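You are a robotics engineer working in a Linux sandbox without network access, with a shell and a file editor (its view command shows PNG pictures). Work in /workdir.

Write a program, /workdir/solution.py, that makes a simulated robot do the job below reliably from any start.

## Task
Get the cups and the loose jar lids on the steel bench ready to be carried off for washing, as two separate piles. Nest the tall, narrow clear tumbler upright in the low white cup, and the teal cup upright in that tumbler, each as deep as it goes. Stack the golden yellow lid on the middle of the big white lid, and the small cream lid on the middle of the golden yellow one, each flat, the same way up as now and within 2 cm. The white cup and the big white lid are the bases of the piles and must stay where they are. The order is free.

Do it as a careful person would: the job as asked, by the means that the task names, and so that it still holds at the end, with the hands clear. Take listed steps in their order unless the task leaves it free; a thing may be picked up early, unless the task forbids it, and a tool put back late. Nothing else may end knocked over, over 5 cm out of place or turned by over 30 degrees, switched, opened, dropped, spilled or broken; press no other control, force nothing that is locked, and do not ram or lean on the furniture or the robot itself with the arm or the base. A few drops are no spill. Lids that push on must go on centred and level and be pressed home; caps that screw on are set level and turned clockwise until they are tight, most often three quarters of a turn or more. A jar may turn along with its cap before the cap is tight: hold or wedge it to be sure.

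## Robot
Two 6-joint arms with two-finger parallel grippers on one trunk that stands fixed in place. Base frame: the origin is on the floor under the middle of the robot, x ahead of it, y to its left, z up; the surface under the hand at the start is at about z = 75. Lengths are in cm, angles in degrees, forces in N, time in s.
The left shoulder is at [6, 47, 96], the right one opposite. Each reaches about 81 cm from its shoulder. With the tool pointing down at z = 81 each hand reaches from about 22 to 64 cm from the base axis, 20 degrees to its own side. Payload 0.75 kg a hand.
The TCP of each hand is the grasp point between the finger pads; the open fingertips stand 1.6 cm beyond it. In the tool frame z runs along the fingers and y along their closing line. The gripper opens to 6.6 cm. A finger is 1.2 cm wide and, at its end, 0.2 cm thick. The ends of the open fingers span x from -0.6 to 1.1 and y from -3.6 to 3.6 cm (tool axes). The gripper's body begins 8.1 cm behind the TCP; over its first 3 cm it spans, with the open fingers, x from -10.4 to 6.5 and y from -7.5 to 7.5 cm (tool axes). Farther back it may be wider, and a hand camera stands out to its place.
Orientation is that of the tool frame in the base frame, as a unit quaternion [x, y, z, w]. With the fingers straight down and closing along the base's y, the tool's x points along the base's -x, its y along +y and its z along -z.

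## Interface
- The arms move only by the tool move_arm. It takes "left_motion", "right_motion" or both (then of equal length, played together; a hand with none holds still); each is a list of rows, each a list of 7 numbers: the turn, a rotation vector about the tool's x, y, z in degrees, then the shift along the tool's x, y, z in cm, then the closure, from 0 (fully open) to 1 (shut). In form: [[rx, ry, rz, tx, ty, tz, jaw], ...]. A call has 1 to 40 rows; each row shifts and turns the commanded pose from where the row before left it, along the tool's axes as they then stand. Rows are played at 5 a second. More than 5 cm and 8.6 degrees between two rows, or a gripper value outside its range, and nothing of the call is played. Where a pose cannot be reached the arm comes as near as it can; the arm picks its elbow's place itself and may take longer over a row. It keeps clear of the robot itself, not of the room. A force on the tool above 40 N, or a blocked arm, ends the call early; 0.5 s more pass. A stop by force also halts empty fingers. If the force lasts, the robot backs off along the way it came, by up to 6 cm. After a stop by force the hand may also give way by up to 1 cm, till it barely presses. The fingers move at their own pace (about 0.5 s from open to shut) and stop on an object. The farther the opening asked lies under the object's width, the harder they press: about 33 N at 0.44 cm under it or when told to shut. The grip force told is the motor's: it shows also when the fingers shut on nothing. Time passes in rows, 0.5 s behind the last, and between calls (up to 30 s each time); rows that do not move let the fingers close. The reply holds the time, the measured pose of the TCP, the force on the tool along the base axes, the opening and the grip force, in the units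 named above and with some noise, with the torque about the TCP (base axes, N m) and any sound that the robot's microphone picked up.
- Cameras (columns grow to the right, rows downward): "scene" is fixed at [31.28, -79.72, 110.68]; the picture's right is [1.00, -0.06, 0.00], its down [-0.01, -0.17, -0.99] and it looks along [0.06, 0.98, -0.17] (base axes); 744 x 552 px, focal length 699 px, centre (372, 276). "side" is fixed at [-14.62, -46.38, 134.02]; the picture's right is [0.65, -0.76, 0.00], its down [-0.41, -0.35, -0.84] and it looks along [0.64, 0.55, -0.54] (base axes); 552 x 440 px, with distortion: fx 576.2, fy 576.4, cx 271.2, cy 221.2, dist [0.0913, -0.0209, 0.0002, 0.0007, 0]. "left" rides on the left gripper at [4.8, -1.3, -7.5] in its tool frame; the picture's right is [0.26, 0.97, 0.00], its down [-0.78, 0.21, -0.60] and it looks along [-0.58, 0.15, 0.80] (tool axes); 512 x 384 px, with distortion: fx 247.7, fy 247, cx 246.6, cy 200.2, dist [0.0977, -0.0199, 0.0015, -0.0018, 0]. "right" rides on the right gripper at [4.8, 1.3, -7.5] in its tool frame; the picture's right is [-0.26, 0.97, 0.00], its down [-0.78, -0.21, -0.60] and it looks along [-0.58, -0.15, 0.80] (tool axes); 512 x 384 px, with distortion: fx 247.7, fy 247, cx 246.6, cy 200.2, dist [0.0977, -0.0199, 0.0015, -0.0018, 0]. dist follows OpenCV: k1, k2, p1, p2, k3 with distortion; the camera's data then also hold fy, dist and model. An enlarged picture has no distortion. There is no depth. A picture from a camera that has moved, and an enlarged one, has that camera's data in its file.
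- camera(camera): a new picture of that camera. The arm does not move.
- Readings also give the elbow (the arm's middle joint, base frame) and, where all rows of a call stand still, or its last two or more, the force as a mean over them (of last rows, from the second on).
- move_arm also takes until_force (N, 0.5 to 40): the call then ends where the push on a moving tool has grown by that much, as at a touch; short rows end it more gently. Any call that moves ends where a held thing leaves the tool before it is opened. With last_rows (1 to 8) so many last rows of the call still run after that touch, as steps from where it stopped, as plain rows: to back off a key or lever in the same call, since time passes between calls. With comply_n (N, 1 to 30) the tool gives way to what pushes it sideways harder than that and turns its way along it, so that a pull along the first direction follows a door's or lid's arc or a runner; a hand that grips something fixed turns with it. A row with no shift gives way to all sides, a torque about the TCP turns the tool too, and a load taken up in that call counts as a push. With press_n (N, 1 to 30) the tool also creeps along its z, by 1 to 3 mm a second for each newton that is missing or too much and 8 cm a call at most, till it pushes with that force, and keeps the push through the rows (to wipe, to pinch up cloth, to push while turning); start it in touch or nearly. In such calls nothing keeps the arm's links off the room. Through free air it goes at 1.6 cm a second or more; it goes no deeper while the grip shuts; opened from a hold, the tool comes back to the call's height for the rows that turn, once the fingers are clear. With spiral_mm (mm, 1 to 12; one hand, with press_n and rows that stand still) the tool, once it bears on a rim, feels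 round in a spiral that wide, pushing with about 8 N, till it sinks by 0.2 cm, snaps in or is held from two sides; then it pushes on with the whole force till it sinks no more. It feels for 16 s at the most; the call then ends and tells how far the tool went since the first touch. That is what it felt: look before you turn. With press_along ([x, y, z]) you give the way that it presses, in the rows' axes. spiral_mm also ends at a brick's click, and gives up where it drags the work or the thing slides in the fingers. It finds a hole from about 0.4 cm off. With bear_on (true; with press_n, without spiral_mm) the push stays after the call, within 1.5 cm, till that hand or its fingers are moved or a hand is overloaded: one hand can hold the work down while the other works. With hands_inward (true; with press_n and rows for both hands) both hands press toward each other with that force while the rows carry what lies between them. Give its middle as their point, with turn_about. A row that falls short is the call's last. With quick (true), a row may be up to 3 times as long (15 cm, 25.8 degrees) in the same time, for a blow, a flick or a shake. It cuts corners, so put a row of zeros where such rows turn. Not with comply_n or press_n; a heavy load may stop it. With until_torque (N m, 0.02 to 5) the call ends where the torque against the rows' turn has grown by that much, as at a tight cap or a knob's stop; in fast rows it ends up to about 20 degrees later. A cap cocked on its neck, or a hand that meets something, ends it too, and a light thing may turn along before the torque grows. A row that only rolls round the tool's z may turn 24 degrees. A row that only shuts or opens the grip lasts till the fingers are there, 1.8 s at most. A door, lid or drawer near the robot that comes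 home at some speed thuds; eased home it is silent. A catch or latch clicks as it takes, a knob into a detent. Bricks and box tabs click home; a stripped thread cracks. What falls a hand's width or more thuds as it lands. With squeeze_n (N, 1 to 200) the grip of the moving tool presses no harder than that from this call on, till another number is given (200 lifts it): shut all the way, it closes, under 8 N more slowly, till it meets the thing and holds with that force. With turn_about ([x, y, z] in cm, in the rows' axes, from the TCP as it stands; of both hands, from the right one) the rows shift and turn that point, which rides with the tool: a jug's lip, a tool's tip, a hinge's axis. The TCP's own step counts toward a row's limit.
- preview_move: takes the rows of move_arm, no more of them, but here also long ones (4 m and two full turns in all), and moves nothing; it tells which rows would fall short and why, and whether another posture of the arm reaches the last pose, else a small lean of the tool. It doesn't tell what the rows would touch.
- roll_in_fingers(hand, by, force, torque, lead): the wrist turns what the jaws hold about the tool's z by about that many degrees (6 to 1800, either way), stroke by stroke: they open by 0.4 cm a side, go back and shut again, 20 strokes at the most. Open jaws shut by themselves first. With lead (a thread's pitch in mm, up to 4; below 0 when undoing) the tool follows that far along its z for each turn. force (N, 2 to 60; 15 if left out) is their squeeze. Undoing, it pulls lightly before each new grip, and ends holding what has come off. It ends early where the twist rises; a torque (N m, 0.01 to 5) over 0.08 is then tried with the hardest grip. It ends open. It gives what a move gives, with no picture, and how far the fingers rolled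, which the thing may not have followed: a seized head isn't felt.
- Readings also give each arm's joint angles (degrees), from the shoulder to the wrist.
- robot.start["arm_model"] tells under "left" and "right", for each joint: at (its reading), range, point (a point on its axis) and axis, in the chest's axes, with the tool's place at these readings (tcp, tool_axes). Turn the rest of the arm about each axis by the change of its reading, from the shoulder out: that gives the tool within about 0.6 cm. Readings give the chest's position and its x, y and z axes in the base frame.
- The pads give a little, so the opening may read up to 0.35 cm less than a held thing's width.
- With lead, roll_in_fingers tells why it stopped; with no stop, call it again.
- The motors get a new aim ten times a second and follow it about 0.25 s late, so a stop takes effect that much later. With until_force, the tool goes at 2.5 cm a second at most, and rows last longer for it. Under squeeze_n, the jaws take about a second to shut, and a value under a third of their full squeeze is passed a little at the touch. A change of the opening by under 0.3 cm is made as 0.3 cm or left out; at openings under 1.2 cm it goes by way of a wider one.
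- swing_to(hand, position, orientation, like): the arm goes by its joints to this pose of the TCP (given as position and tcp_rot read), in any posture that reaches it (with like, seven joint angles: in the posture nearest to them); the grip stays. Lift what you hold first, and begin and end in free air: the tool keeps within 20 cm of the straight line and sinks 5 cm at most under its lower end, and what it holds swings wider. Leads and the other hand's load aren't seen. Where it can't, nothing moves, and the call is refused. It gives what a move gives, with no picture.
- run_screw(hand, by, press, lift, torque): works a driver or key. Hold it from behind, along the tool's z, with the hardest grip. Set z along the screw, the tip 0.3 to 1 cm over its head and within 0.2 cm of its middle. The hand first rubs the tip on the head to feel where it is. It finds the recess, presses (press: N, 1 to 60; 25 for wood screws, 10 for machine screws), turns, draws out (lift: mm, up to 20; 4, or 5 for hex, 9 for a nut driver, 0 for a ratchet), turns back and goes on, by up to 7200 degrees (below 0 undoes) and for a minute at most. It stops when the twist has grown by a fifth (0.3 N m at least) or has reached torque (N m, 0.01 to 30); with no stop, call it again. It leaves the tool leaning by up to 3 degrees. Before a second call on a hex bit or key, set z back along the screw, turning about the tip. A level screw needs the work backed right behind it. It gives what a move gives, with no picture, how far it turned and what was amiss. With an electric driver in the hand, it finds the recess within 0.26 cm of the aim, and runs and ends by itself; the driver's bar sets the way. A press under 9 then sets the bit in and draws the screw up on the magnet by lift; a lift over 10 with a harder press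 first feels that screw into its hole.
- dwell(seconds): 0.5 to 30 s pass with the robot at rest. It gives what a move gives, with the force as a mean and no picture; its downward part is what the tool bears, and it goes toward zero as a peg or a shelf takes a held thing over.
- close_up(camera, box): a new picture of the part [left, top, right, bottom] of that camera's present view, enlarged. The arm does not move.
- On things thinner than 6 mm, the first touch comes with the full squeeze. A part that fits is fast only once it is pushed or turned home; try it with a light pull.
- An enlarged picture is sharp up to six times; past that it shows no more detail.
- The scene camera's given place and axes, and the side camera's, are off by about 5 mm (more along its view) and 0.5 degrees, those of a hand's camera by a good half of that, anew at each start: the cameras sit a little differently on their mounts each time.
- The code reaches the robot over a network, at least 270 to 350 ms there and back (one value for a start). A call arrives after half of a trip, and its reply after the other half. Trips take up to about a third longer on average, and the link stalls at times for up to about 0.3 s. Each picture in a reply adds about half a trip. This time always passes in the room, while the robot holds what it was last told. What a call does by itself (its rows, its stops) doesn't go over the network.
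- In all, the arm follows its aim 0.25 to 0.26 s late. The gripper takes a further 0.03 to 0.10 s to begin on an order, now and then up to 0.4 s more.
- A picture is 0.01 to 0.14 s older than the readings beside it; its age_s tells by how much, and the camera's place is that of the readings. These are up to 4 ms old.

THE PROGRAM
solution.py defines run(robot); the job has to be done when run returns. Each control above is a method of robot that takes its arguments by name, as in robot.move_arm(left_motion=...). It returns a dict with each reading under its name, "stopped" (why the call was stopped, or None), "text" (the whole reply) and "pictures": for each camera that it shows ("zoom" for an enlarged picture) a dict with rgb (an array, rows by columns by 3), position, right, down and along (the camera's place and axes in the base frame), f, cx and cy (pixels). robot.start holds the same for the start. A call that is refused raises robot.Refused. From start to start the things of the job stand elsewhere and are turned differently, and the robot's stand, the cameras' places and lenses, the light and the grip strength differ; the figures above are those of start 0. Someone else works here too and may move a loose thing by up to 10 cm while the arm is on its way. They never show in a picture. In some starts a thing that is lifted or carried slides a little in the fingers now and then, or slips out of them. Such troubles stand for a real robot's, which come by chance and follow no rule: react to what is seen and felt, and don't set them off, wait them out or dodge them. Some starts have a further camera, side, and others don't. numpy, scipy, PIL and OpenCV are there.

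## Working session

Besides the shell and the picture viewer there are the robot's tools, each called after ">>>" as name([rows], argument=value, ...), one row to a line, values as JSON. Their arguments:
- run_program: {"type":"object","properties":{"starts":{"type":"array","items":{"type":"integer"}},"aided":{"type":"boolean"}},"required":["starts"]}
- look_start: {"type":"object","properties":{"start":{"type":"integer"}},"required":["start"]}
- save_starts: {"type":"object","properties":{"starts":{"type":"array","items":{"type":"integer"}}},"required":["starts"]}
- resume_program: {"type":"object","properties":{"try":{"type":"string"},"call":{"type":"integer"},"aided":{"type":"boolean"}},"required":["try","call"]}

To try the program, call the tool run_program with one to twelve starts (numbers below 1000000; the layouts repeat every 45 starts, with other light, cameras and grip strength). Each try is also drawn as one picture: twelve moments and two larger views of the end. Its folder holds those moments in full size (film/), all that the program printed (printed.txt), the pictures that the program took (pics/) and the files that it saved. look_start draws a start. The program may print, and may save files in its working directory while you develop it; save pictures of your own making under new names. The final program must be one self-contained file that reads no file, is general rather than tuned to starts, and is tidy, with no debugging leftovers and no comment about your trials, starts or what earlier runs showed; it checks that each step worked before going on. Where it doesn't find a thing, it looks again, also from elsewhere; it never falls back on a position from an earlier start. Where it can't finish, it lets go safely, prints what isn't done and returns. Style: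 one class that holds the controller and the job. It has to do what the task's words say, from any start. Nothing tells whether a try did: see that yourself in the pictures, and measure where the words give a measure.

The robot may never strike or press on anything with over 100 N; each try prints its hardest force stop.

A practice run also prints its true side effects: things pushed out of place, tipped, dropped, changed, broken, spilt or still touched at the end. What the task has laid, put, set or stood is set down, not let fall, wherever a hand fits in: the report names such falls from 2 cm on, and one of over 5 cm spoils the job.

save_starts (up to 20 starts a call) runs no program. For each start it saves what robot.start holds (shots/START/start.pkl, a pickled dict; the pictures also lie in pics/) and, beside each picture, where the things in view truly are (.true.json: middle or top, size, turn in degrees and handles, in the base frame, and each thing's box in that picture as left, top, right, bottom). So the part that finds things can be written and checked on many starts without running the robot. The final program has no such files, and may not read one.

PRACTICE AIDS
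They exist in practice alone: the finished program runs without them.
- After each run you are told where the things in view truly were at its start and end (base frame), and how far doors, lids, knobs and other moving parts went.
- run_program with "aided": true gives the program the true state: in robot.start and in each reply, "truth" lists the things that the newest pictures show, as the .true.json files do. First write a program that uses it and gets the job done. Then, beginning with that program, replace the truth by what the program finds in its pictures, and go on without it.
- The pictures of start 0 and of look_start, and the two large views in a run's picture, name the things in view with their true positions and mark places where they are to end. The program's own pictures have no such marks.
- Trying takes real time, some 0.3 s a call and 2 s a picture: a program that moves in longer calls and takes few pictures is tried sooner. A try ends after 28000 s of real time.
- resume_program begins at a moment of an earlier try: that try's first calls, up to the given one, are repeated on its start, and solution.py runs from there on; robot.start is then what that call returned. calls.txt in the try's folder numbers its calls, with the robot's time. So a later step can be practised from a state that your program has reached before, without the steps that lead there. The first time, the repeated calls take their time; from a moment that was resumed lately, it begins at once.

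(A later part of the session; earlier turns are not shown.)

```bash
cd /workdir && cat src/p0_head.py src/p1_vision.py
```

```text
"""Nest three cups and stack three jar lids on a bench.

Things are found by fitting their outlines to the pictures. A hand closes in on
a thing by its own camera, and a held cup is lined up with its target as the
other hand and the fixed cameras see the two together.
"""
from collections import namedtuple
from contextlib import suppress
from itertools import product
from types import SimpleNamespace

import cv2
import numpy as np
from scipy.spatial.transform import Rotation

BENCH = 75.0
UP = np.array([0.0, 0.0, 1.0])

# Sizes in cm. The colour is given as ranges of lightness, yellowness and greenness against the bench.
Shape = namedtuple("Shape", "name height r_top r_foot wall colour")
WHITE_CUP = Shape("white cup", 6.0, 4.47, 3.68, 0.3, ((-0.3, 2), (-0.4, 0.25), (-0.2, 0.2)))
TUMBLER = Shape("clear tumbler", 10.5, 3.57, 2.94, 0.3, ((-0.4, 2), (-0.4, 0.3), (-0.3, 0.25)))
TEAL_CUP = Shape("teal cup", 8.5, 3.28, 2.69, 0.3, ((-3, 0.5), (-2, 0.3), (0.2, 3)))
WHITE_LID = Shape("white lid", 1.25, 4.07, 4.08, 0.0, ((-0.05, 2), (-0.4, 0.2), (-0.2, 0.2)))
GOLD_LID = Shape("golden lid", 1.25, 2.77, 2.78, 0.0, ((-1.2, 1), (0.33, 3), (-0.6, 0.15)))
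CREAM_LID = Shape("cream lid", 1.25, 2.67, 2.68, 0.0, ((-0.15, 2), (-0.35, 0.33), (-0.2, 0.2)))
THINGS = (TEAL_CUP, GOLD_LID, WHITE_CUP, WHITE_LID, CREAM_LID, TUMBLER)
BASE_OF = {GOLD_LID: WHITE_LID, CREAM_LID: GOLD_LID, TUMBLER: WHITE_CUP, TEAL_CUP: TUMBLER}
SEAT = {GOLD_LID: 1.27, CREAM_LID: 1.27, TUMBLER: 0.4, TEAL_CUP: 3.32}   # height of its foot over its base's foot

# How far over its seat a thing is let go. The teal cup would wedge in the tumbler if it were pressed in.
LET_GO = {GOLD_LID: 0.1, CREAM_LID: 0.1, TUMBLER: 0.15, TEAL_CUP: 1.6}


# ---------------------------------------------------------------- geometry

def norm(v):
    return np.linalg.norm(v, axis=-1)


def unit(v):
    return v / (norm(v)[..., None] + 1e-9)


def turn(rotvec):
    return Rotation.from_rotvec(rotvec).as_matrix()


def about(axis, angle):
    """Rotations about a coordinate axis."""
    i, j = (axis + 1) % 3, (axis + 2) % 3
    matrix = np.zeros(np.shape(angle) + (3, 3))
    matrix[..., axis, axis] = 1
    matrix[..., i, i] = matrix[..., j, j] = np.cos(angle)
    matrix[..., j, i] = np.sin(angle)
    matrix[..., i, j] = -matrix[..., j, i]
    return matrix


def apply(matrix, vector):
    return (matrix @ vector[..., None])[..., 0]


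def transposed(matrix):
    return np.swapaxes(matrix, -1, -2)


def turn_between(a, b):
    """The shortest rotation that takes direction a to direction b."""
    axis = np.cross(a, b)
    return turn(unit(axis) * np.arctan2(norm(axis), a @ b))


def square_to(axis):
    """Two directions square to an axis and to each other; x and y for the vertical."""
    return turn_between(UP, axis).T[:2]


def angle_between(a, b):
    return np.degrees(np.arctan2(norm(np.cross(a, b)), a @ b))


def bearing(v):
    return np.degrees(np.arctan2(v[..., 1], v[..., 0]))


def combinations(*choices):
    return [grid.ravel() for grid in np.meshgrid(*choices, indexing="ij")]


# ------------------------------------------------------------------ vision

def make_view(picture):
    """A picture with its camera model; pixel centres lie at whole numbers."""
    return SimpleNamespace(
        image=np.asarray(picture["rgb"], np.float32),
        eye=np.array(picture["position"], float),
        axes=np.array([picture["right"], picture["down"], picture["along"]], float),
        focal=np.array([picture["f"], picture.get("fy", picture["f"])], float),
        centre=np.array([picture["cx"], picture["cy"]], float) - 0.5,
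        dist=np.array(picture.get("dist", np.zeros(5)), float))


def shrunk(view, factor):
    if factor >= 0.9:
        return view
    small = SimpleNamespace(**vars(view))
    small.image = cv2.resize(view.image, None, fx=factor, fy=factor, interpolation=cv2.INTER_AREA)
    small.focal = view.focal * factor
    small.centre = (view.centre + 0.5) * factor - 0.5
    return small


def project(view, points):
    q = (points - view.eye) @ view.axes.T
    depth = np.maximum(q[..., 2], 0.1)
    x, y = np.clip(q[..., 0] / depth, -30, 30), np.clip(q[..., 1] / depth, -30, 30)
    if view.dist.any():
        k1, k2, p1, p2 = view.dist[:4]
        r2 = np.minimum(x * x + y * y, 2.5)
        gain = 1 + k1 * r2 + k2 * r2 * r2
        x, y = (x * gain + 2 * p1 * x * y + p2 * (r2 + 2 * x * x),
                y * gain + 2 * p2 * x * y + p1 * (r2 + 2 * y * y))
    return np.stack([x, y], -1) * view.focal + view.centre


def rays(view, pixels):
    matrix = np.array([[view.focal[0], 0, view.centre[0]], [0, view.focal[1], view.centre[1]], [0, 0, 1]])
    flat = cv2.undistortPoints(np.asarray(pixels, float).reshape(-1, 1, 2), matrix, view.dist)[:, 0]
    return unit(np.c_[flat, np.ones(len(flat))] @ view.axes)


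def in_picture(view, pixels, margin=2):
    rows, columns = view.image.shape[:2]
    return ((pixels >= margin) & (pixels <= [columns - 1 - margin, rows - 1 - margin])).all(-1)


def sample(image, pixels):
    flat = pixels.reshape(len(pixels), -1, 2).astype(np.float32)
    values = cv2.remap(image, flat, None, cv2.INTER_LINEAR, borderMode=cv2.BORDER_REPLICATE)
    return values.reshape(pixels.shape[:-1] + image.shape[2:])


def pixels_per_cm(view, point):
    return view.focal[0] / max((point - view.eye) @ view.axes[2], 5.0)


def outline(shape, foot, axis, eye, pieces, inner=True):
    """The edges that a camera at `eye` sees of a thing, cut into short pieces.

    Returns each piece's middle and its vector; `foot` may hold many places.
    """
    foot = foot[..., None, :]
    to_eye = eye - foot
    above = to_eye @ axis
    level = to_eye - above[..., None] * axis
    front = unit(level)
    side = np.cross(axis, front)
    taper = (shape.r_top - shape.r_foot) / shape.height
    half = np.arccos(np.clip((shape.r_foot + taper * above) / (norm(level) + 1e-6), -1, 1))

    def spoke(angle):
        return np.cos(angle)[..., None] * front + np.sin(angle)[..., None] * side

    def arc(radius, height, half_angle, count):
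        angle = half_angle * (2 * (np.arange(count) + 0.5) / count - 1)
        length = radius * 2 * half_angle[..., None] / count
        return foot + radius * spoke(angle) + height * axis, length * spoke(angle + np.pi / 2)

    def flank(sign, count):
        bottom = foot + shape.r_foot * spoke(sign * half)
        up = shape.height * (axis + taper * spoke(sign * half))
        share = ((np.arange(count) + 0.5) / count)[:, None]
        return bottom + share * up, -sign * up / count * (half > 0.05)[..., None] + 0 * share

    mouth = np.pi * (above > shape.height)
    count = max(1, round(pieces * shape.height / (2 * np.pi * shape.r_top)))
    parts = [arc(shape.r_top, shape.height, np.maximum(half, mouth), pieces), flank(1, count), flank(-1, count),
             arc(shape.r_foot, 0.0, np.maximum(half, np.pi * (above < 0)), pieces // 2)]
    if shape.wall and inner:
        parts.append(arc(shape.r_top - shape.wall, shape.height, mouth, pieces))
    return np.concatenate([p[0] for p in parts], -2), np.concatenate([p[1] for p in parts], -2)


def noise_level(image):
    grey = image.mean(2)
    return max(0.7, 1.5 * float(np.median(np.abs(grey - cv2.blur(grey, (3, 3))))))


def edge_maps(view, bins=8):
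    """For each direction, how clearly an edge runs across it near each pixel (0 to 1)."""
    smooth = cv2.GaussianBlur(view.image, (0, 0), 0.8)
    gx = cv2.Sobel(smooth, -1, 1, 0, scale=0.125)
    gy = cv2.Sobel(smooth, -1, 0, 1, scale=0.125)
    xx, xy, yy = (gx * gx).mean(2), (gx * gy).mean(2), (gy * gy).mean(2)
    floor = 0.5 + 0.3 * noise_level(view.image)
    maps = []
    for angle in np.arange(bins) * np.pi / bins:
        c, s = np.cos(angle), np.sin(angle)
        across = np.sqrt(np.maximum(c * c * xx + 2 * c * s * xy + s * s * yy, 0))
        along = np.sqrt(np.maximum(xx + yy - across ** 2, 0))
        clear = np.maximum(across - 1.5 * along, 0) / (across + floor)
        maps.append(cv2.GaussianBlur(clear.astype(np.float32), (0, 0), 0.8))
    return np.array(maps)


def lying_axes(shape):
    """The directions that a cup's axis can have when it lies on its side."""
    heading, taper = np.radians(np.arange(0, 360, 10)), (shape.r_top - shape.r_foot) / shape.height
    return unit(np.c_[np.cos(heading), np.sin(heading), taper + 0 * heading])


def candidates(view, shape, near, radius, axes):
    """The feet and axes, resting level with `near`, at which the outline best meets edges of the picture."""
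    view = shrunk(view, (8.0 if len(axes) == 1 else 4.0) / pixels_per_cm(view, near + shape.height * axes[0]))
    maps = edge_maps(view)
    bins, rows, columns = maps.shape
    sight = rays(view, np.mgrid[-9:columns + 9:1.6, -9:rows + 9:1.6].reshape(2, -1).T)
    top = near[2] + shape.r_foot * norm(axes[0][:2]) + shape.height * axes[0][2]
    reach = (top - view.eye[2]) / np.minimum(sight[:, 2], -1e-3)
    tops = view.eye + reach[:, None] * sight
    tops = tops[(reach > 0) & (np.abs(tops - near)[:, :2] < radius).all(1)]
    feet = tops - shape.height * np.array(axes)[:, None]
    scores = np.zeros(feet.shape[:2])
    for i, first in product(range(len(axes)), range(0, len(tops), 2000)):
        middle, vector = outline(shape, feet[i, first:first + 2000], axes[i], view.eye, 24, inner=False)
        pixel = project(view, middle)
        run = project(view, middle + 0.1 * vector) - pixel
        weight = norm(run)
        direction = np.round(np.arctan2(run[..., 0], -run[..., 1]) * bins / np.pi).astype(int) % bins
        index = np.clip(np.round(pixel).astype(int), 0, [columns - 1, rows - 1])
        value = np.where(in_picture(view, pixel), maps[direction, index[..., 1], index[..., 0]], 0.15)
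        scores[i, first:first + 2000] = (value * weight).sum(1) / weight.sum(1)
    found = []
    while len(found) < (5 if len(axes) == 1 else 10) and scores.any():
        i, j = np.unravel_index(scores.argmax(), scores.shape)
        found.append((feet[i, j], axes[i]))
        scores[norm(feet - feet[i, j]) < (1.2 if len(axes) == 1 else 2.5)] = 0
    return found


def edge_evidence(view, shape, foot, axis, reach, step_cm, hidden):
    """Edge strength across each visible piece of the outline, up to `reach` steps off it."""
    step = max(0.5, step_cm * pixels_per_cm(view, foot + shape.height * axis / 2))
    middle, vector = outline(shape, foot, axis, view.eye, 36)
    pixel = project(view, middle)
    run = project(view, middle + vector / 2) - project(view, middle - vector / 2)
    length = norm(run)
    keep = in_picture(view, pixel, 3) & (length > 0.5) & ~hidden(middle)
    if keep.sum() < 12:
        return None
    seen = length[keep].sum() / length.sum()
    middle, pixel, run, length = middle[keep], pixel[keep], run[keep], length[keep]
    normal = unit(run[:, ::-1] * [1, -1])
    offsets = np.arange(-reach - 1, reach + 2) * step
    along = np.linspace(-0.45, 0.45, 7)
    spots = (pixel[:, None, None] + along[:, None, None] * run[:, None, None]
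             + offsets[:, None] * normal[:, None, None])
    profile = sample(cv2.GaussianBlur(view.image, (0, 0), max(0.5, 0.7 * step)), spots).mean(1)
    slope = norm(profile[:, 2:] - profile[:, :-2]) * (0.5 / step if step < 1 else 0.5)
    pull = np.stack([((project(view, middle + 0.01 * e) - pixel) * normal).sum(1) for e in np.eye(3)], 1)
    pull /= 0.01 * step
    lever = np.cross(middle - foot - shape.height * axis / 2, pull)
    return SimpleNamespace(slope=slope, jacobian=np.c_[pull, lever @ square_to(axis).T], seen=seen,
                           weight=length / length.mean())


def edge_peaks(slope, floor):
    """Per piece, the offsets of its strongest edges and how much each counts (0 to 1)."""
    left, mid, right = slope[:, :-2], slope[:, 1:-1], slope[:, 2:]
    height = np.where((mid > left) & (mid >= right), mid, 0)
    offset = np.arange(mid.shape[1]) - (mid.shape[1] - 1) / 2
    offset = offset + 0.5 * (left - right) / np.minimum(left - 2 * mid + right, -1e-6) * (height > 0)
    ground = floor + np.percentile(slope, 30, axis=1)[:, None]
    worth = height ** 2 / (height ** 2 + (1.5 * ground) ** 2)
    worth *= (height / (height.max(1, keepdims=True) + 1e-6)) ** 0.15
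    best = np.argsort(-worth, axis=1)[:, :4]
    return np.take_along_axis(offset, best, 1), np.take_along_axis(worth, best, 1)


def fit_outline(view, shape, foot, axis, spread, hidden):
    """Fit a thing's place and tilt to the picture's edges, starting from a near guess.

    `spread` says how far off the guess may be: sideways (cm), in height (cm), in tilt (degrees).
    """
    prior = np.diag(1 / np.array([spread[0], spread[0], spread[1], *np.radians([spread[2]] * 2)]) ** 2)
    random = np.random.default_rng(0)
    floor = 0.25 + 0.25 * noise_level(view.image)
    moved = np.zeros(5)
    for reach, step_cm, draws in ((22, 0.07, 500), (16, 0.028, 300), (10, 0.028, 0)):
        edges = edge_evidence(view, shape, foot, axis, reach, step_cm, hidden)
        if edges is None:
            return None
        jac, weight = edges.jacobian, edges.weight
        offset, worth = edge_peaks(edges.slope, floor)

        def match(changes, width):
            miss = (changes @ jac.T)[..., None] - offset
            return worth * np.exp(-0.5 * (miss / width) ** 2)

        def merit(changes, width):
            strain = np.einsum("ki,ij,kj->k", moved + changes, prior, moved + changes)
            return (match(changes, width).max(-1) * weight).mean(-1) - 0.004 * strain

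        changes = np.zeros((1, 5))
        if draws:
            chance = (worth ** 2 * weight[:, None]).ravel() + 1e-9
            picks = random.choice(chance.size, (draws, 6), p=chance / chance.sum())
            rows, wanted = jac[picks // offset.shape[1]], offset.ravel()[picks]
            drawn = np.linalg.solve(np.einsum("kni,knj->kij", rows, rows) + prior,
                                    (np.einsum("kni,kn->ki", rows, wanted) - prior @ moved)[..., None])
            drawn = drawn[..., 0]
            changes = np.r_[changes, drawn[np.argsort(-merit(drawn, 2.0))[:12]]]
        for width in (2.0, 2.0, 1.5, 1.5, 1.2, 1.2):
            fits = match(changes, width)
            wanted = offset[np.arange(len(jac)), fits.argmax(-1)]
            trust = fits.max(-1) * weight / 3
            information = np.einsum("kn,ni,nj->kij", trust, jac, jac) + prior
            changes = np.linalg.solve(information, ((trust * wanted) @ jac - prior @ moved)[..., None])[..., 0]
        merits = merit(changes, 1.2)
        change = changes[merits.argmax()]
        moved += change
        middle = foot + shape.height * axis / 2 + change[:3]
        axis = turn(change[3:] @ square_to(axis)) @ axis
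        foot = middle - shape.height * axis / 2

    # What the picture alone says: how far beyond the result it would put the thing, and how surely.
    scatter = np.linalg.inv(information[merits.argmax()] - 0.99 * prior)
    beyond = scatter @ prior @ moved
    sight = middle - view.eye
    scatter[:3, :3] += (0.03 + 0.001 * norm(sight)) ** 2 * np.eye(3) + np.outer(0.01 * sight, 0.01 * sight)
    scatter[3:, 3:] += np.radians(0.7) ** 2 * np.eye(2)
    return SimpleNamespace(foot=foot, middle=middle, axis=axis, swings=np.cross(square_to(axis), axis), beyond=beyond,
                           shot=view.shot, eye=view.eye, axes=view.axes, support=merits.max(), seen=edges.seen,
                           weights=np.linalg.cholesky(np.linalg.inv(scatter)).T)


def colour_of(view, shape, fit, hidden):
    """A fitted thing's colour against the bench round it: lightness, yellowness, greenness (log ratios)."""
    middle, vector = outline(shape, fit.foot, fit.axis, view.eye, 36, inner=False)
    pixel = project(view, middle[(norm(vector) > 0) & ~hidden(middle)])
    if len(pixel) < 8:
        return np.zeros(3)
    centre = project(view, fit.middle)
    border = pixel[cv2.convexHull(pixel.astype(np.float32), returnPoints=False)[:, 0]] - centre
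    inside = centre + border[:, None] * np.array([0.3, 0.45, 0.6, 0.75] if not shape.wall else [0.7, 0.8, 0.9])[:, None]
    outside = centre + border[:, None] * np.array([1.15, 1.25, 1.35])[:, None]
    usable = in_picture(view, outside[:, -1], 0)
    if usable.sum() < 4:
        return np.zeros(3)
    r, g, b = np.log((sample(view.image, inside[usable]).mean(1) + 4) / (sample(view.image, outside[usable]).mean(1) + 4)).T
    return np.median([(r + g + b) / 3, (r + g) / 2 - b, g - r], axis=1)


def dark_parts(image):
    """Where the picture shows the black of the grippers."""
    smooth = cv2.blur(image, (3, 3))
    dark = (smooth.max(2) < 60) & (smooth[..., 1] < 1.3 * smooth[..., 0] + 4)
    return cv2.dilate(dark.astype(np.uint8), np.ones((5, 5), np.uint8))


def find_block(views, hues, half, height):
    """The middle of a box of known size and height that best covers a strong colour in the views."""
    corners = np.array(combinations(*[(-h, h) for h in half])).T
    views = [shrunk(view, 160 / view.image.shape[1]) for view in views]
    masks = []
    for view in views:
        hue, strength, value = cv2.split(cv2.cvtColor(view.image, cv2.COLOR_RGB2HSV))
        coloured = ((hue - hues[0]) % 360 < hues[1] - hues[0]) & (strength > 0.42) & (value > 35)
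        masks.append(np.where(coloured, 1.0, np.where(value > 70, -0.15, 0.0)))

    def cover(middle):
        total = 0.0
        for view, mask in zip(views, masks):
            if ((middle + corners - view.eye) @ view.axes[2]).min() > 0:
                inside = np.zeros(mask.shape, np.uint8)
                hull = cv2.convexHull(np.round(16 * project(view, middle + corners)).astype(np.int32))
                total += mask[cv2.fillConvexPoly(inside, hull, 1, shift=4) > 0].sum()
        return total

    best = np.array([60.0, 0.0, height])
    for step, across, along in ((3.0, 6, 20), (0.5, 6, 6)):
        middles = best + step * np.array(combinations(range(-across, across + 1), range(-along, along + 1), 0)).T
        scores = [cover(middle) for middle in middles]
        best = middles[np.argmax(scores)]
    return best if max(scores) > 60 else None
```

```bash
cd /workdir && cat src/p2_arm.py src/p2b_adjust.py src/p3_plan.py
```

```text
# -------------------------------------------------------------------- arms

HANDS = ("right", "left")
OPENING = 6.6
TIP = 1.6   # the fingertips beyond the TCP
LINK_TO_TOOL = np.array([[0.0, 0, 1], [0, 1, 0], [-1, 0, 0]])


def tool_axes(heading, tilt):
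    """Fingers down, swung forward by `tilt`, facing `heading` (degrees)."""
    return about(2, np.radians(heading)) @ about(1, np.radians(90 - tilt)) @ LINK_TO_TOOL


def forward(arm, q):
    """Tool place and axes, elbow and wrist for joint angles q (radians; may hold many sets)."""
    base = about(2, q[..., 0])
    elbow = arm.shoulder + arm.upper * (base @ about(1, q[..., 1]))[..., 0]
    link = base @ about(1, q[..., 1] + q[..., 2])
    wrist = elbow + arm.fore * link[..., 0]
    axes = link @ about(0, q[..., 3]) @ about(1, q[..., 4]) @ about(0, q[..., 5]) @ LINK_TO_TOOL
    return wrist + arm.tool * axes[..., 2], axes, elbow, wrist


def inverse(arm, place, axes):
    """Joint angles for a tool pose, elbow up; out of reach, the elbow comes out straight."""
    d = place - arm.tool * axes[..., 2] - arm.shoulder
    bend = np.arccos(np.clip((norm(d) ** 2 - arm.upper ** 2 - arm.fore ** 2) / (2 * arm.upper * arm.fore), -1, 1))
    heading = np.arctan2(d[..., 1], d[..., 0])
    pitch = (-np.arctan2(d[..., 2], norm(d[..., :2]))
             - np.arctan2(arm.fore * np.sin(bend), arm.upper + arm.fore * np.cos(bend)))
    w = transposed(about(2, heading) @ about(1, pitch + bend)) @ axes @ LINK_TO_TOOL.T
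    return np.stack([heading, pitch, bend, np.arctan2(w[..., 1, 0], -w[..., 2, 0]),
                     np.arccos(np.clip(w[..., 0, 0], -1, 1)), np.arctan2(w[..., 0, 1], w[..., 0, 2])], -1)


def lag(arm, q, way):
    """How far the soft joints trail their commands at q, by weight and by friction against `way`."""
    _, axes, _, wrist = forward(arm, q)
    reach = norm((wrist + 8 * axes[:, 2] - arm.shoulder)[:2]) / 50
    weight = np.array([0, 0.43 - 1.84 * reach, -0.33, 0, -0.1, 0])
    friction = np.array([0.14, 0.39 + 0.79 * reach, 0.35, 0.15, 0.21, 0.2])
    return np.radians(weight + way * friction)


def resting_command(arm):
    """The commanded pose that would hold an arm where it is."""
    return forward(arm, arm.read + lag(arm, arm.read, 0))[:2]


def read_pose(reply, hand):
    return np.array(reply[hand + "_position"], float), Rotation.from_quat(reply[hand + "_tcp_rot"]).as_matrix()


def make_arm(start, hand):
    model = start["arm_model"][hand]
    point = np.array(model["point"], float)
    arm = SimpleNamespace(
        hand=hand, side=1 if hand == "left" else -1, shoulder=point[1] + start["chest position"],
        upper=norm(point[3] - point[1]), fore=norm(point[5] - point[3]), tool=norm(model["tcp"] - point[5]),
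        trim=np.zeros(3), closure=0.0, width=start[hand + "_width"])
    arm.read = inverse(arm, *read_pose(start, hand))
    arm.command = resting_command(arm)

    # The joints' ranges, less the stretched elbow and the stretched wrist, where control is poor.
    joints = [0, 1, 3, 4, 5, 6]
    zero = (np.radians(model["at"])[joints] - arm.read) * [0, 1, 1, 0, 1, 0]
    arm.low, arm.high = np.radians(model["range"])[joints].T - zero
    arm.low[[2, 4]] = np.radians([16, 8])
    return arm


def make_camera(start, name, arm):
    """A camera's given place and axes (a hand's: in its tool frame) and the errors to be learned.

    Its value holds the errors: six joint offsets, then the camera's shift and turn on its mount.
    """
    view = make_view(start["pictures"][name])
    place, axes = read_pose(start, name) if arm else (np.zeros(3), np.eye(3))
    doubt = np.repeat([np.radians(3), np.radians(3), 0.3, np.radians(0.35)] if arm else
                      [1e-6, 1e-6, 0.6, np.radians(0.5)], 3)
    view.eye, view.axes = axes.T @ (view.eye - place), view.axes @ axes
    return SimpleNamespace(arm=arm, given=view, value=np.zeros(12), guess=np.zeros(12), doubt=doubt)


def camera_pose(camera, error, reads):
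    eye, axes = camera.given.eye + error[..., 6:9], camera.given.axes @ turn(error[..., 9:])
    if not camera.arm:
        return eye, axes
    place, tool = forward(camera.arm, reads[camera.arm.hand] + error[..., :6])[:2]
    return place + apply(tool, eye), axes @ transposed(tool)


def line(start, end, step, degrees):
    """Poses from just after `start` to `end`, evenly along a straight line."""
    swing = Rotation.from_matrix(end[1] @ start[1].T).as_rotvec()
    count = max(1, int(np.ceil(max(norm(end[0] - start[0]) / step, np.degrees(norm(swing)) / degrees))))
    share = np.arange(1, count + 1)[:, None] / count
    return start[0] + share * (end[0] - start[0]), turn(share * swing) @ start[1]


def rows_between(start, end, closure):
    """The rows of move_arm that lead from one commanded pose to the next."""
    rows, (place, axes) = [], start
    for to_place, to_axes in zip(*line(start, end, 4.9, 8.5)):
        swing = Rotation.from_matrix(axes.T @ to_axes).as_rotvec(degrees=True)
        rows.append([*map(float, swing), *map(float, axes.T @ (to_place - place)), float(closure)])
        place, axes = to_place, to_axes
    return rows


# ------------------------------------------------------------- calibration

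STANDING = (20.0, 0.02, 0.1)   # how freely a mark may shift (cm), rise (cm) and tilt (degrees)
LAID = (1.0, 1.0, 4.0)
HELD = (1.0, 1.0, 6.0)
FALLEN = (1.0, 1.0, 10.0)


def make_mark(shape, foot, axis, freedom, arm=None):
    """A thing's foot and axis for as long as it does not move; with an arm, in that tool's frame."""
    doubt = np.array([freedom[0], freedom[0], freedom[1]] + [np.radians(freedom[2])] * 3)
    return SimpleNamespace(shape=shape, arm=arm, freedom=freedom, value=np.r_[foot, axis], guess=np.r_[foot, axis],
                           doubt=doubt, fits=[])


def misses(cameras, marks, values):
    """By how many standard deviations each sighting is missed, for many sets of values at once."""
    errors = {name: values[:, 12 * i:12 * i + 12] for i, name in enumerate(cameras)}
    poses, found = {}, []
    for mark, value in zip(marks, np.split(values[:, 12 * len(cameras):], len(marks), 1)):
        for fit in mark.fits:
            shot, axis = fit.shot, unit(value[:, 3:])
            middle = value[:, :3] + mark.shape.height / 2 * axis
            if mark.arm:
                place, tool = forward(mark.arm, shot.reads[mark.arm.hand] + errors[mark.arm.hand][:, :6])[:2]
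                middle, axis = place + apply(tool, middle), apply(tool, axis)
            if id(shot) not in poses:
                poses[id(shot)] = camera_pose(cameras[shot.camera], errors[shot.camera], shot.reads)
            eye, axes = poses[id(shot)]
            back = fit.axes.T @ axes
            miss = np.c_[fit.eye + apply(back, middle - eye) - fit.middle, apply(back, axis) @ fit.swings.T]
            found.append((miss - fit.beyond) @ fit.weights.T)
    return np.stack(found, 1)


def adjust(cameras, marks):
    """Solve for the cameras' and joints' errors and the marks together; stray sightings count little."""
    unknowns = [*cameras.values(), *marks]
    value, guess, doubt = (np.concatenate([getattr(u, key) for u in unknowns]) for key in ("value", "guess", "doubt"))
    nudges = 1e-5 * np.eye(len(value) + 1, len(value), -1)
    for tolerance in (40, 15, 6, 3, 3):
        miss = misses(cameras, marks, value + nudges)
        miss = (miss / np.hypot(1, norm(miss[0]) / tolerance)[:, None]).reshape(len(miss), -1)
        slopes = (miss[1:] - miss[0]) / 1e-5 * doubt[:, None]
        value -= doubt * np.linalg.solve(slopes @ slopes.T + np.eye(len(value)), slopes @ miss[0] + (value - guess) / doubt)
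    for unknown, part in zip(unknowns, np.split(value, np.cumsum([len(u.value) for u in unknowns]))):
        unknown.value = part


# ---------------------------------------------------------------- planning

Solid = namedtuple("Solid", "middle half axis")   # a box, or with an axis a cylinder along it
ROOM = 3.0            # clearance beyond which a path is no better (cm)
FINGER_BALLS = 20
PINCH = {TUMBLER: 3.0, TEAL_CUP: 2.3}   # how far the fingers reach over the rim
LID_CLEAR = 0.25      # of the fingertips over a lid's underside
HOVER = {GOLD_LID: 1.5, CREAM_LID: 1.5, TUMBLER: 2.8, TEAL_CUP: 2.8}   # of a carried thing, which may slide, over others


def appliances(polisher, nozzles):
    """The polisher, the dryer, the wall behind them and the clutter beyond them."""
    parts = [(polisher, (-0.2, -0.8, -0.5), (9.8, 10, 10), None), (polisher, (-0.2, -15.5, 1.5), (7.5, 4.8, 7.5), 1),
             (polisher, (30.8, 0, 0), (20, 200, 200), None), (polisher, (-10, 46, -0.5), (30, 30, 9), None),
             (polisher, (13, 53, 0), (20, 30, 31), None), (nozzles, (0, 0, 0.5), (5.5, 8.5, 3.8), None),
             (nozzles, (7.4, 0, -6.5), (3.7, 14, 12.5), None), (nozzles, (-11.1, 0, -19), (15, 14, 1.3), None),
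             (nozzles, (0, -50, -19), (35, 30, 15), None)]
    return [Solid(anchor + shift, np.array(half, float), axis) for anchor, shift, half, axis in parts]


def solid_of(shape, foot, axis):
    """An upright cylinder that holds a thing."""
    half, lean = shape.height / 2, norm(axis[:2])
    radius = np.hypot(shape.r_top, half * lean)
    return Solid(foot + half * axis, np.array([radius, radius, half * axis[2] + shape.r_top * lean]), 2)


def distance_to(solids, points):
    nearest = np.full(points.shape[:-1], np.inf)
    for middle, half, axis in solids:
        out = np.abs(points - middle)
        if axis is None:
            out -= half
        else:
            out = np.stack([norm(np.delete(out, axis, -1)) - half[axis - 1], out[..., axis] - half[axis]], -1)
        nearest = np.minimum(nearest, norm(np.maximum(out, 0)) + np.minimum(out.max(-1), 0))
    return nearest


def arm_balls(arm, q, width):
    """Middles and radii of balls that cover the fingers, the rest of the hand and the forearm."""
    balls = [(x, side * (width / 2 + 0.1 * (TIP - z) + radius), z, radius)
             for z, half, radius in ((1.3, 0.4, 0.3), (0, 0.7, 0.5), (-1.6, 1, 0.85), (-3.2, 1.2, 1.2), (-5, 1.4, 1.5))
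             for side in (-1, 1) for x in (-half, half)]
    balls += [(x, y, -8.6, 1.9) for x in (-1.2, 1.2) for y in (-6, -3, 0, 3, 6)]
    balls += [(5, -1.3 * arm.side, -8.2, 1.8), (0, 0, -12, 3.6), (0, 0, -16, 3.6), (-5, 0, -11.5, 2.5),
              (-9.2, -1.6, -10.5, 3), (-9.2, 1.6, -10.5, 3)]
    balls = np.array(balls)
    place, axes, elbow, wrist = forward(arm, q)
    hand = place[..., None, :] + balls[:, :3] @ transposed(axes)
    forearm = wrist[..., None, :] + np.linspace(0, 1, 6)[:, None] * (elbow - wrist)[..., None, :]
    return np.concatenate([hand, forearm], -2), np.r_[balls[:, 3], np.full(6, 3.8)]


def rim_points(shape, foot, axis):
    """Points round a thing's foot, waist and top."""
    share, angle = (v[:, None] for v in combinations((0, 0.5, 1), np.arange(8) * np.pi / 4))
    spokes = np.c_[np.cos(angle), np.sin(angle)] @ square_to(axis)
    return foot + share * shape.height * axis + (shape.r_foot + share * (shape.r_top - shape.r_foot)) * spokes


def clearance(space, q, width):
    """The room (cm) that the arm has at q; nearness to a joint's limit counts as lack of room."""
    arm = space.arm
    middles, radii = arm_balls(arm, q, width)
    room = (distance_to(space.solids, middles) - radii).min(-1)
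    room = np.minimum(room, (middles[..., 2] - radii - BENCH)[..., FINGER_BALLS:].min(-1))
    others, other_radii = space.other_arm
    apart = norm(middles[..., FINGER_BALLS::3, None, :] - others[::3]) - radii[FINGER_BALLS::3, None] - other_radii[::3]
    slack = np.minimum(q - space.offset - arm.low, arm.high - q + space.offset).min(-1)
    return np.minimum(np.minimum(room, apart.min((-1, -2)) - 4), np.degrees(slack) / 3)


def grip_width(shape):
    return shape.wall or 2 * shape.r_top


def grips(arm, shape):
    """Whether the shut fingers stand as far apart as they do on this thing."""
    return arm.closure == 1 and arm.width > 0.08 and abs(arm.width - grip_width(shape)) < 0.7


def lies(axis):
    return axis[2] < 0.7


def grasp_poses(space, shape, foot, axis, rise):
    """Ways to take a thing, lift it by `rise` and turn it upright; the best come first.

    A cup is pinched by its wall, a lid is gripped across its middle.
    """
    arm, lying = space.arm, lies(axis)
    swerve, tilt, side = combinations(np.arange(-180, 180, 7.5) if lying else np.arange(-90, 91, 15.0),
                                      np.arange(-60, 61, 5.0) if lying else np.arange(0, 51, 5.0),
                                      (-1, 1) if shape.wall else 0)
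    heading, own = bearing(foot - arm.shoulder) + swerve, turn_between(UP, axis)
    _, closing, pointing = (own[2] @ tool_axes(heading, tilt)).T
    usable = (np.abs(closing) < 0.2) & (pointing < -0.35)   # the fingers close level and come from above
    heading, swerve, tilt, side = heading[usable], swerve[usable], tilt[usable], side[usable]
    slope, level, righted = np.radians(tilt)[:, None], tool_axes(heading, 0 * tilt), tool_axes(heading, tilt)
    if shape.wall:
        tip = ((shape.height - PINCH[shape] * np.cos(slope)) * UP + side[:, None] * (shape.r_top - 0.3) * level[..., 1]
               - 0.6 * PINCH[shape] * np.sin(slope) * level[..., 0])
    else:
        tip = (LID_CLEAR + 0.6 * np.sin(slope)) * UP - 0.3 * np.tan(slope) * level[..., 0]
    place, axes = foot + (tip - TIP * righted[..., 2]) @ own.T, own @ righted
    poses = [(place, axes), (place + 3 * axis, axes), (look_place(place, axes), axes)]
    poses += [(place + rise * UP, turn_between(UP, unit(share * axis + (1 - share) * UP)) @ righted)
              for share in (np.linspace(0, 1, 5) if lying else [0])]
    room = np.min([clearance(space, inverse(arm, *pose), OPENING) for pose in poses], 0)
    room = np.minimum(room, ROOM)
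    cost = 0.03 * np.abs(tilt) + 0.004 * np.abs(swerve)
    stand_off = (1.3 + PINCH.get(shape, shape.height)) * axis
    return [SimpleNamespace(arm=arm, place=place[i], axes=axes[i], stand_off=stand_off, room=room[i], cost=cost[i],
                            lifted=(place[i] + rise * UP, righted[i])) for i in np.argsort(cost - room)[:25]]


def turning_grasp(space, shape, foot, axis, spot, yaw):
    """The best way to grip a lying cup across its narrow end and lay that end on a spot, turned by `yaw`."""
    waist, share = foot + 2 * axis, np.r_[0, np.linspace(0, 1, 7), 1]
    places = waist + share[:, None] * (spot + shape.r_foot * UP - waist)
    places[1:-1] += 2 * UP
    swings = about(2, np.radians(yaw * share))
    axes = swings[:, None] @ tool_axes(*combinations(bearing(axis) + np.array([0, 180]), (0, 15, -15, 30)))
    room = clearance(space, inverse(space.arm, places[:, None], axes), OPENING).min(0)
    load = places[2:, None] + (rim_points(shape, foot, axis) - waist) @ transposed(swings[2:])
    best = np.argmax(np.minimum(room, ROOM))
    return SimpleNamespace(arm=space.arm, place=waist, axes=axes[0, best], stand_off=6 * UP,
                           room=min(room[best], distance_to(space.solids, load).min()),
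                           path=list(zip(places[1:], axes[1:, best])),
                           laid=(places[-1] - 2 * swings[-1] @ axis, swings[-1] @ axis))


def look_place(place, axes):
    """Where the hand waits before a grasp, with the thing in its camera's sight."""
    return place + 4 * UP - 5 * axes[..., 2]


def carry_path(space, shape, start, grip, goal, over):
    """The best way to bring a held thing upright to the foot place `goal`.

    `grip` is its foot and axis in the tool frame and `over` the solid it is to hover over.
    Returns the poses up to the hover, the room and the cost.
    """
    arm, (place, axes) = space.arm, start
    axes = turn_between(axes @ grip[1], UP) @ axes
    foot = place + start[1] @ grip[0]
    hover = np.r_[goal[:2], over.middle[2] + over.half[2] + HOVER[shape]]

    def poses(feet, yaw):
        turned = about(2, np.radians(yaw + 0 * feet[..., 0])) @ axes
        return feet - turned @ grip[0], turned

    yaws = np.arange(-120, 121, 15.0)
    ends = np.array([goal, hover, goal + 4 * UP])[:, None] + 0 * yaws[:, None]
    end_room = np.minimum(clearance(space, inverse(arm, *poses(ends, yaws)), OPENING).min(0), ROOM)
    choice, share, aside, extra = combinations(np.argsort(0.004 * np.abs(yaws) - end_room)[:4],
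                                               (0, 0.3, 0.6), (0, -7, 7), (0, 3, 7, 12))
    height = np.maximum(hover[2], foot[2]) + extra
    via = foot + share[:, None] * (hover - foot) + aside[:, None] * unit(np.cross(UP, hover - foot))
    via[:, 2] = height
    feet = np.stack([foot + 0 * via, via, hover + (height - hover[2])[:, None] * UP, hover + 0 * via], 1)
    yaw = yaws[choice, None] * np.stack([0 * share, share, 1 + 0 * share, 1 + 0 * share], 1)
    blend = np.array([np.interp(np.r_[0.25:1:4j, 1.15:2:7j], range(4), row) for row in np.eye(4)]).T
    places, turned = poses(blend @ feet, yaw @ blend.T)
    room = clearance(space, inverse(arm, places, turned), grip_width(shape)).min(1)
    load = (blend @ feet)[..., None, :] + rim_points(shape, np.zeros(3), UP)
    load_room = distance_to(space.solids + [over], load).min((1, 2))
    room = np.minimum(np.minimum(room, end_room[choice]), load_room * ROOM / HOVER[shape])
    cost = 0.004 * np.abs(yaws[choice]) + 0.08 * extra + 0.03 * np.abs(aside) + 0.2 * np.abs(share - 0.3)
    best = np.argmax(room - cost)
    return SimpleNamespace(poses=list(zip(*poses(feet[best, 1:], yaw[best, 1:]))), room=room[best], cost=cost[best])


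def lookout(camera, place, target):
    """The pose at a place from which a hand's camera has a target in sight, clear of its fingers."""
    axes = tool_axes(0, 0)
    for _ in range(3):
        sight = target - place - axes @ camera.given.eye
        axes = tool_axes(bearing(sight), max(angle_between(sight, -UP) - 12, 0))
    return place, axes


def free_route(space, start, goal):
    """Joint angles that lead an empty hand from start to goal, over whatever lies between, and the room."""
    arm, best = space.arm, None

    def raised(q, rise):
        place, axes = forward(arm, q)[:2]
        return inverse(arm, place + rise * (UP + 0.4 * unit((arm.shoulder - place) * [1, 1, 0])), axes)

    for first, last in zip(*combinations((0, 5, 11, 18), (0, 5, 11, 18))):
        stops, path = [start, raised(start, first), raised(goal, last), goal], []
        for a, b in zip(stops, stops[1:]):
            count = int(np.degrees(np.abs(b - a).max()) / 3.5 + 0.99)
            path += list(np.linspace(a, b, count + 1)[1:])
        path = np.array(path or [goal])
        room = np.minimum(clearance(space, path, OPENING), 2 * ROOM)
        worth = room.min() + 0.2 * room.mean() - 0.02 * (first + last)
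        if best is None or worth > best[0]:
            best = worth, path, room.min()
    return best[1:]
```

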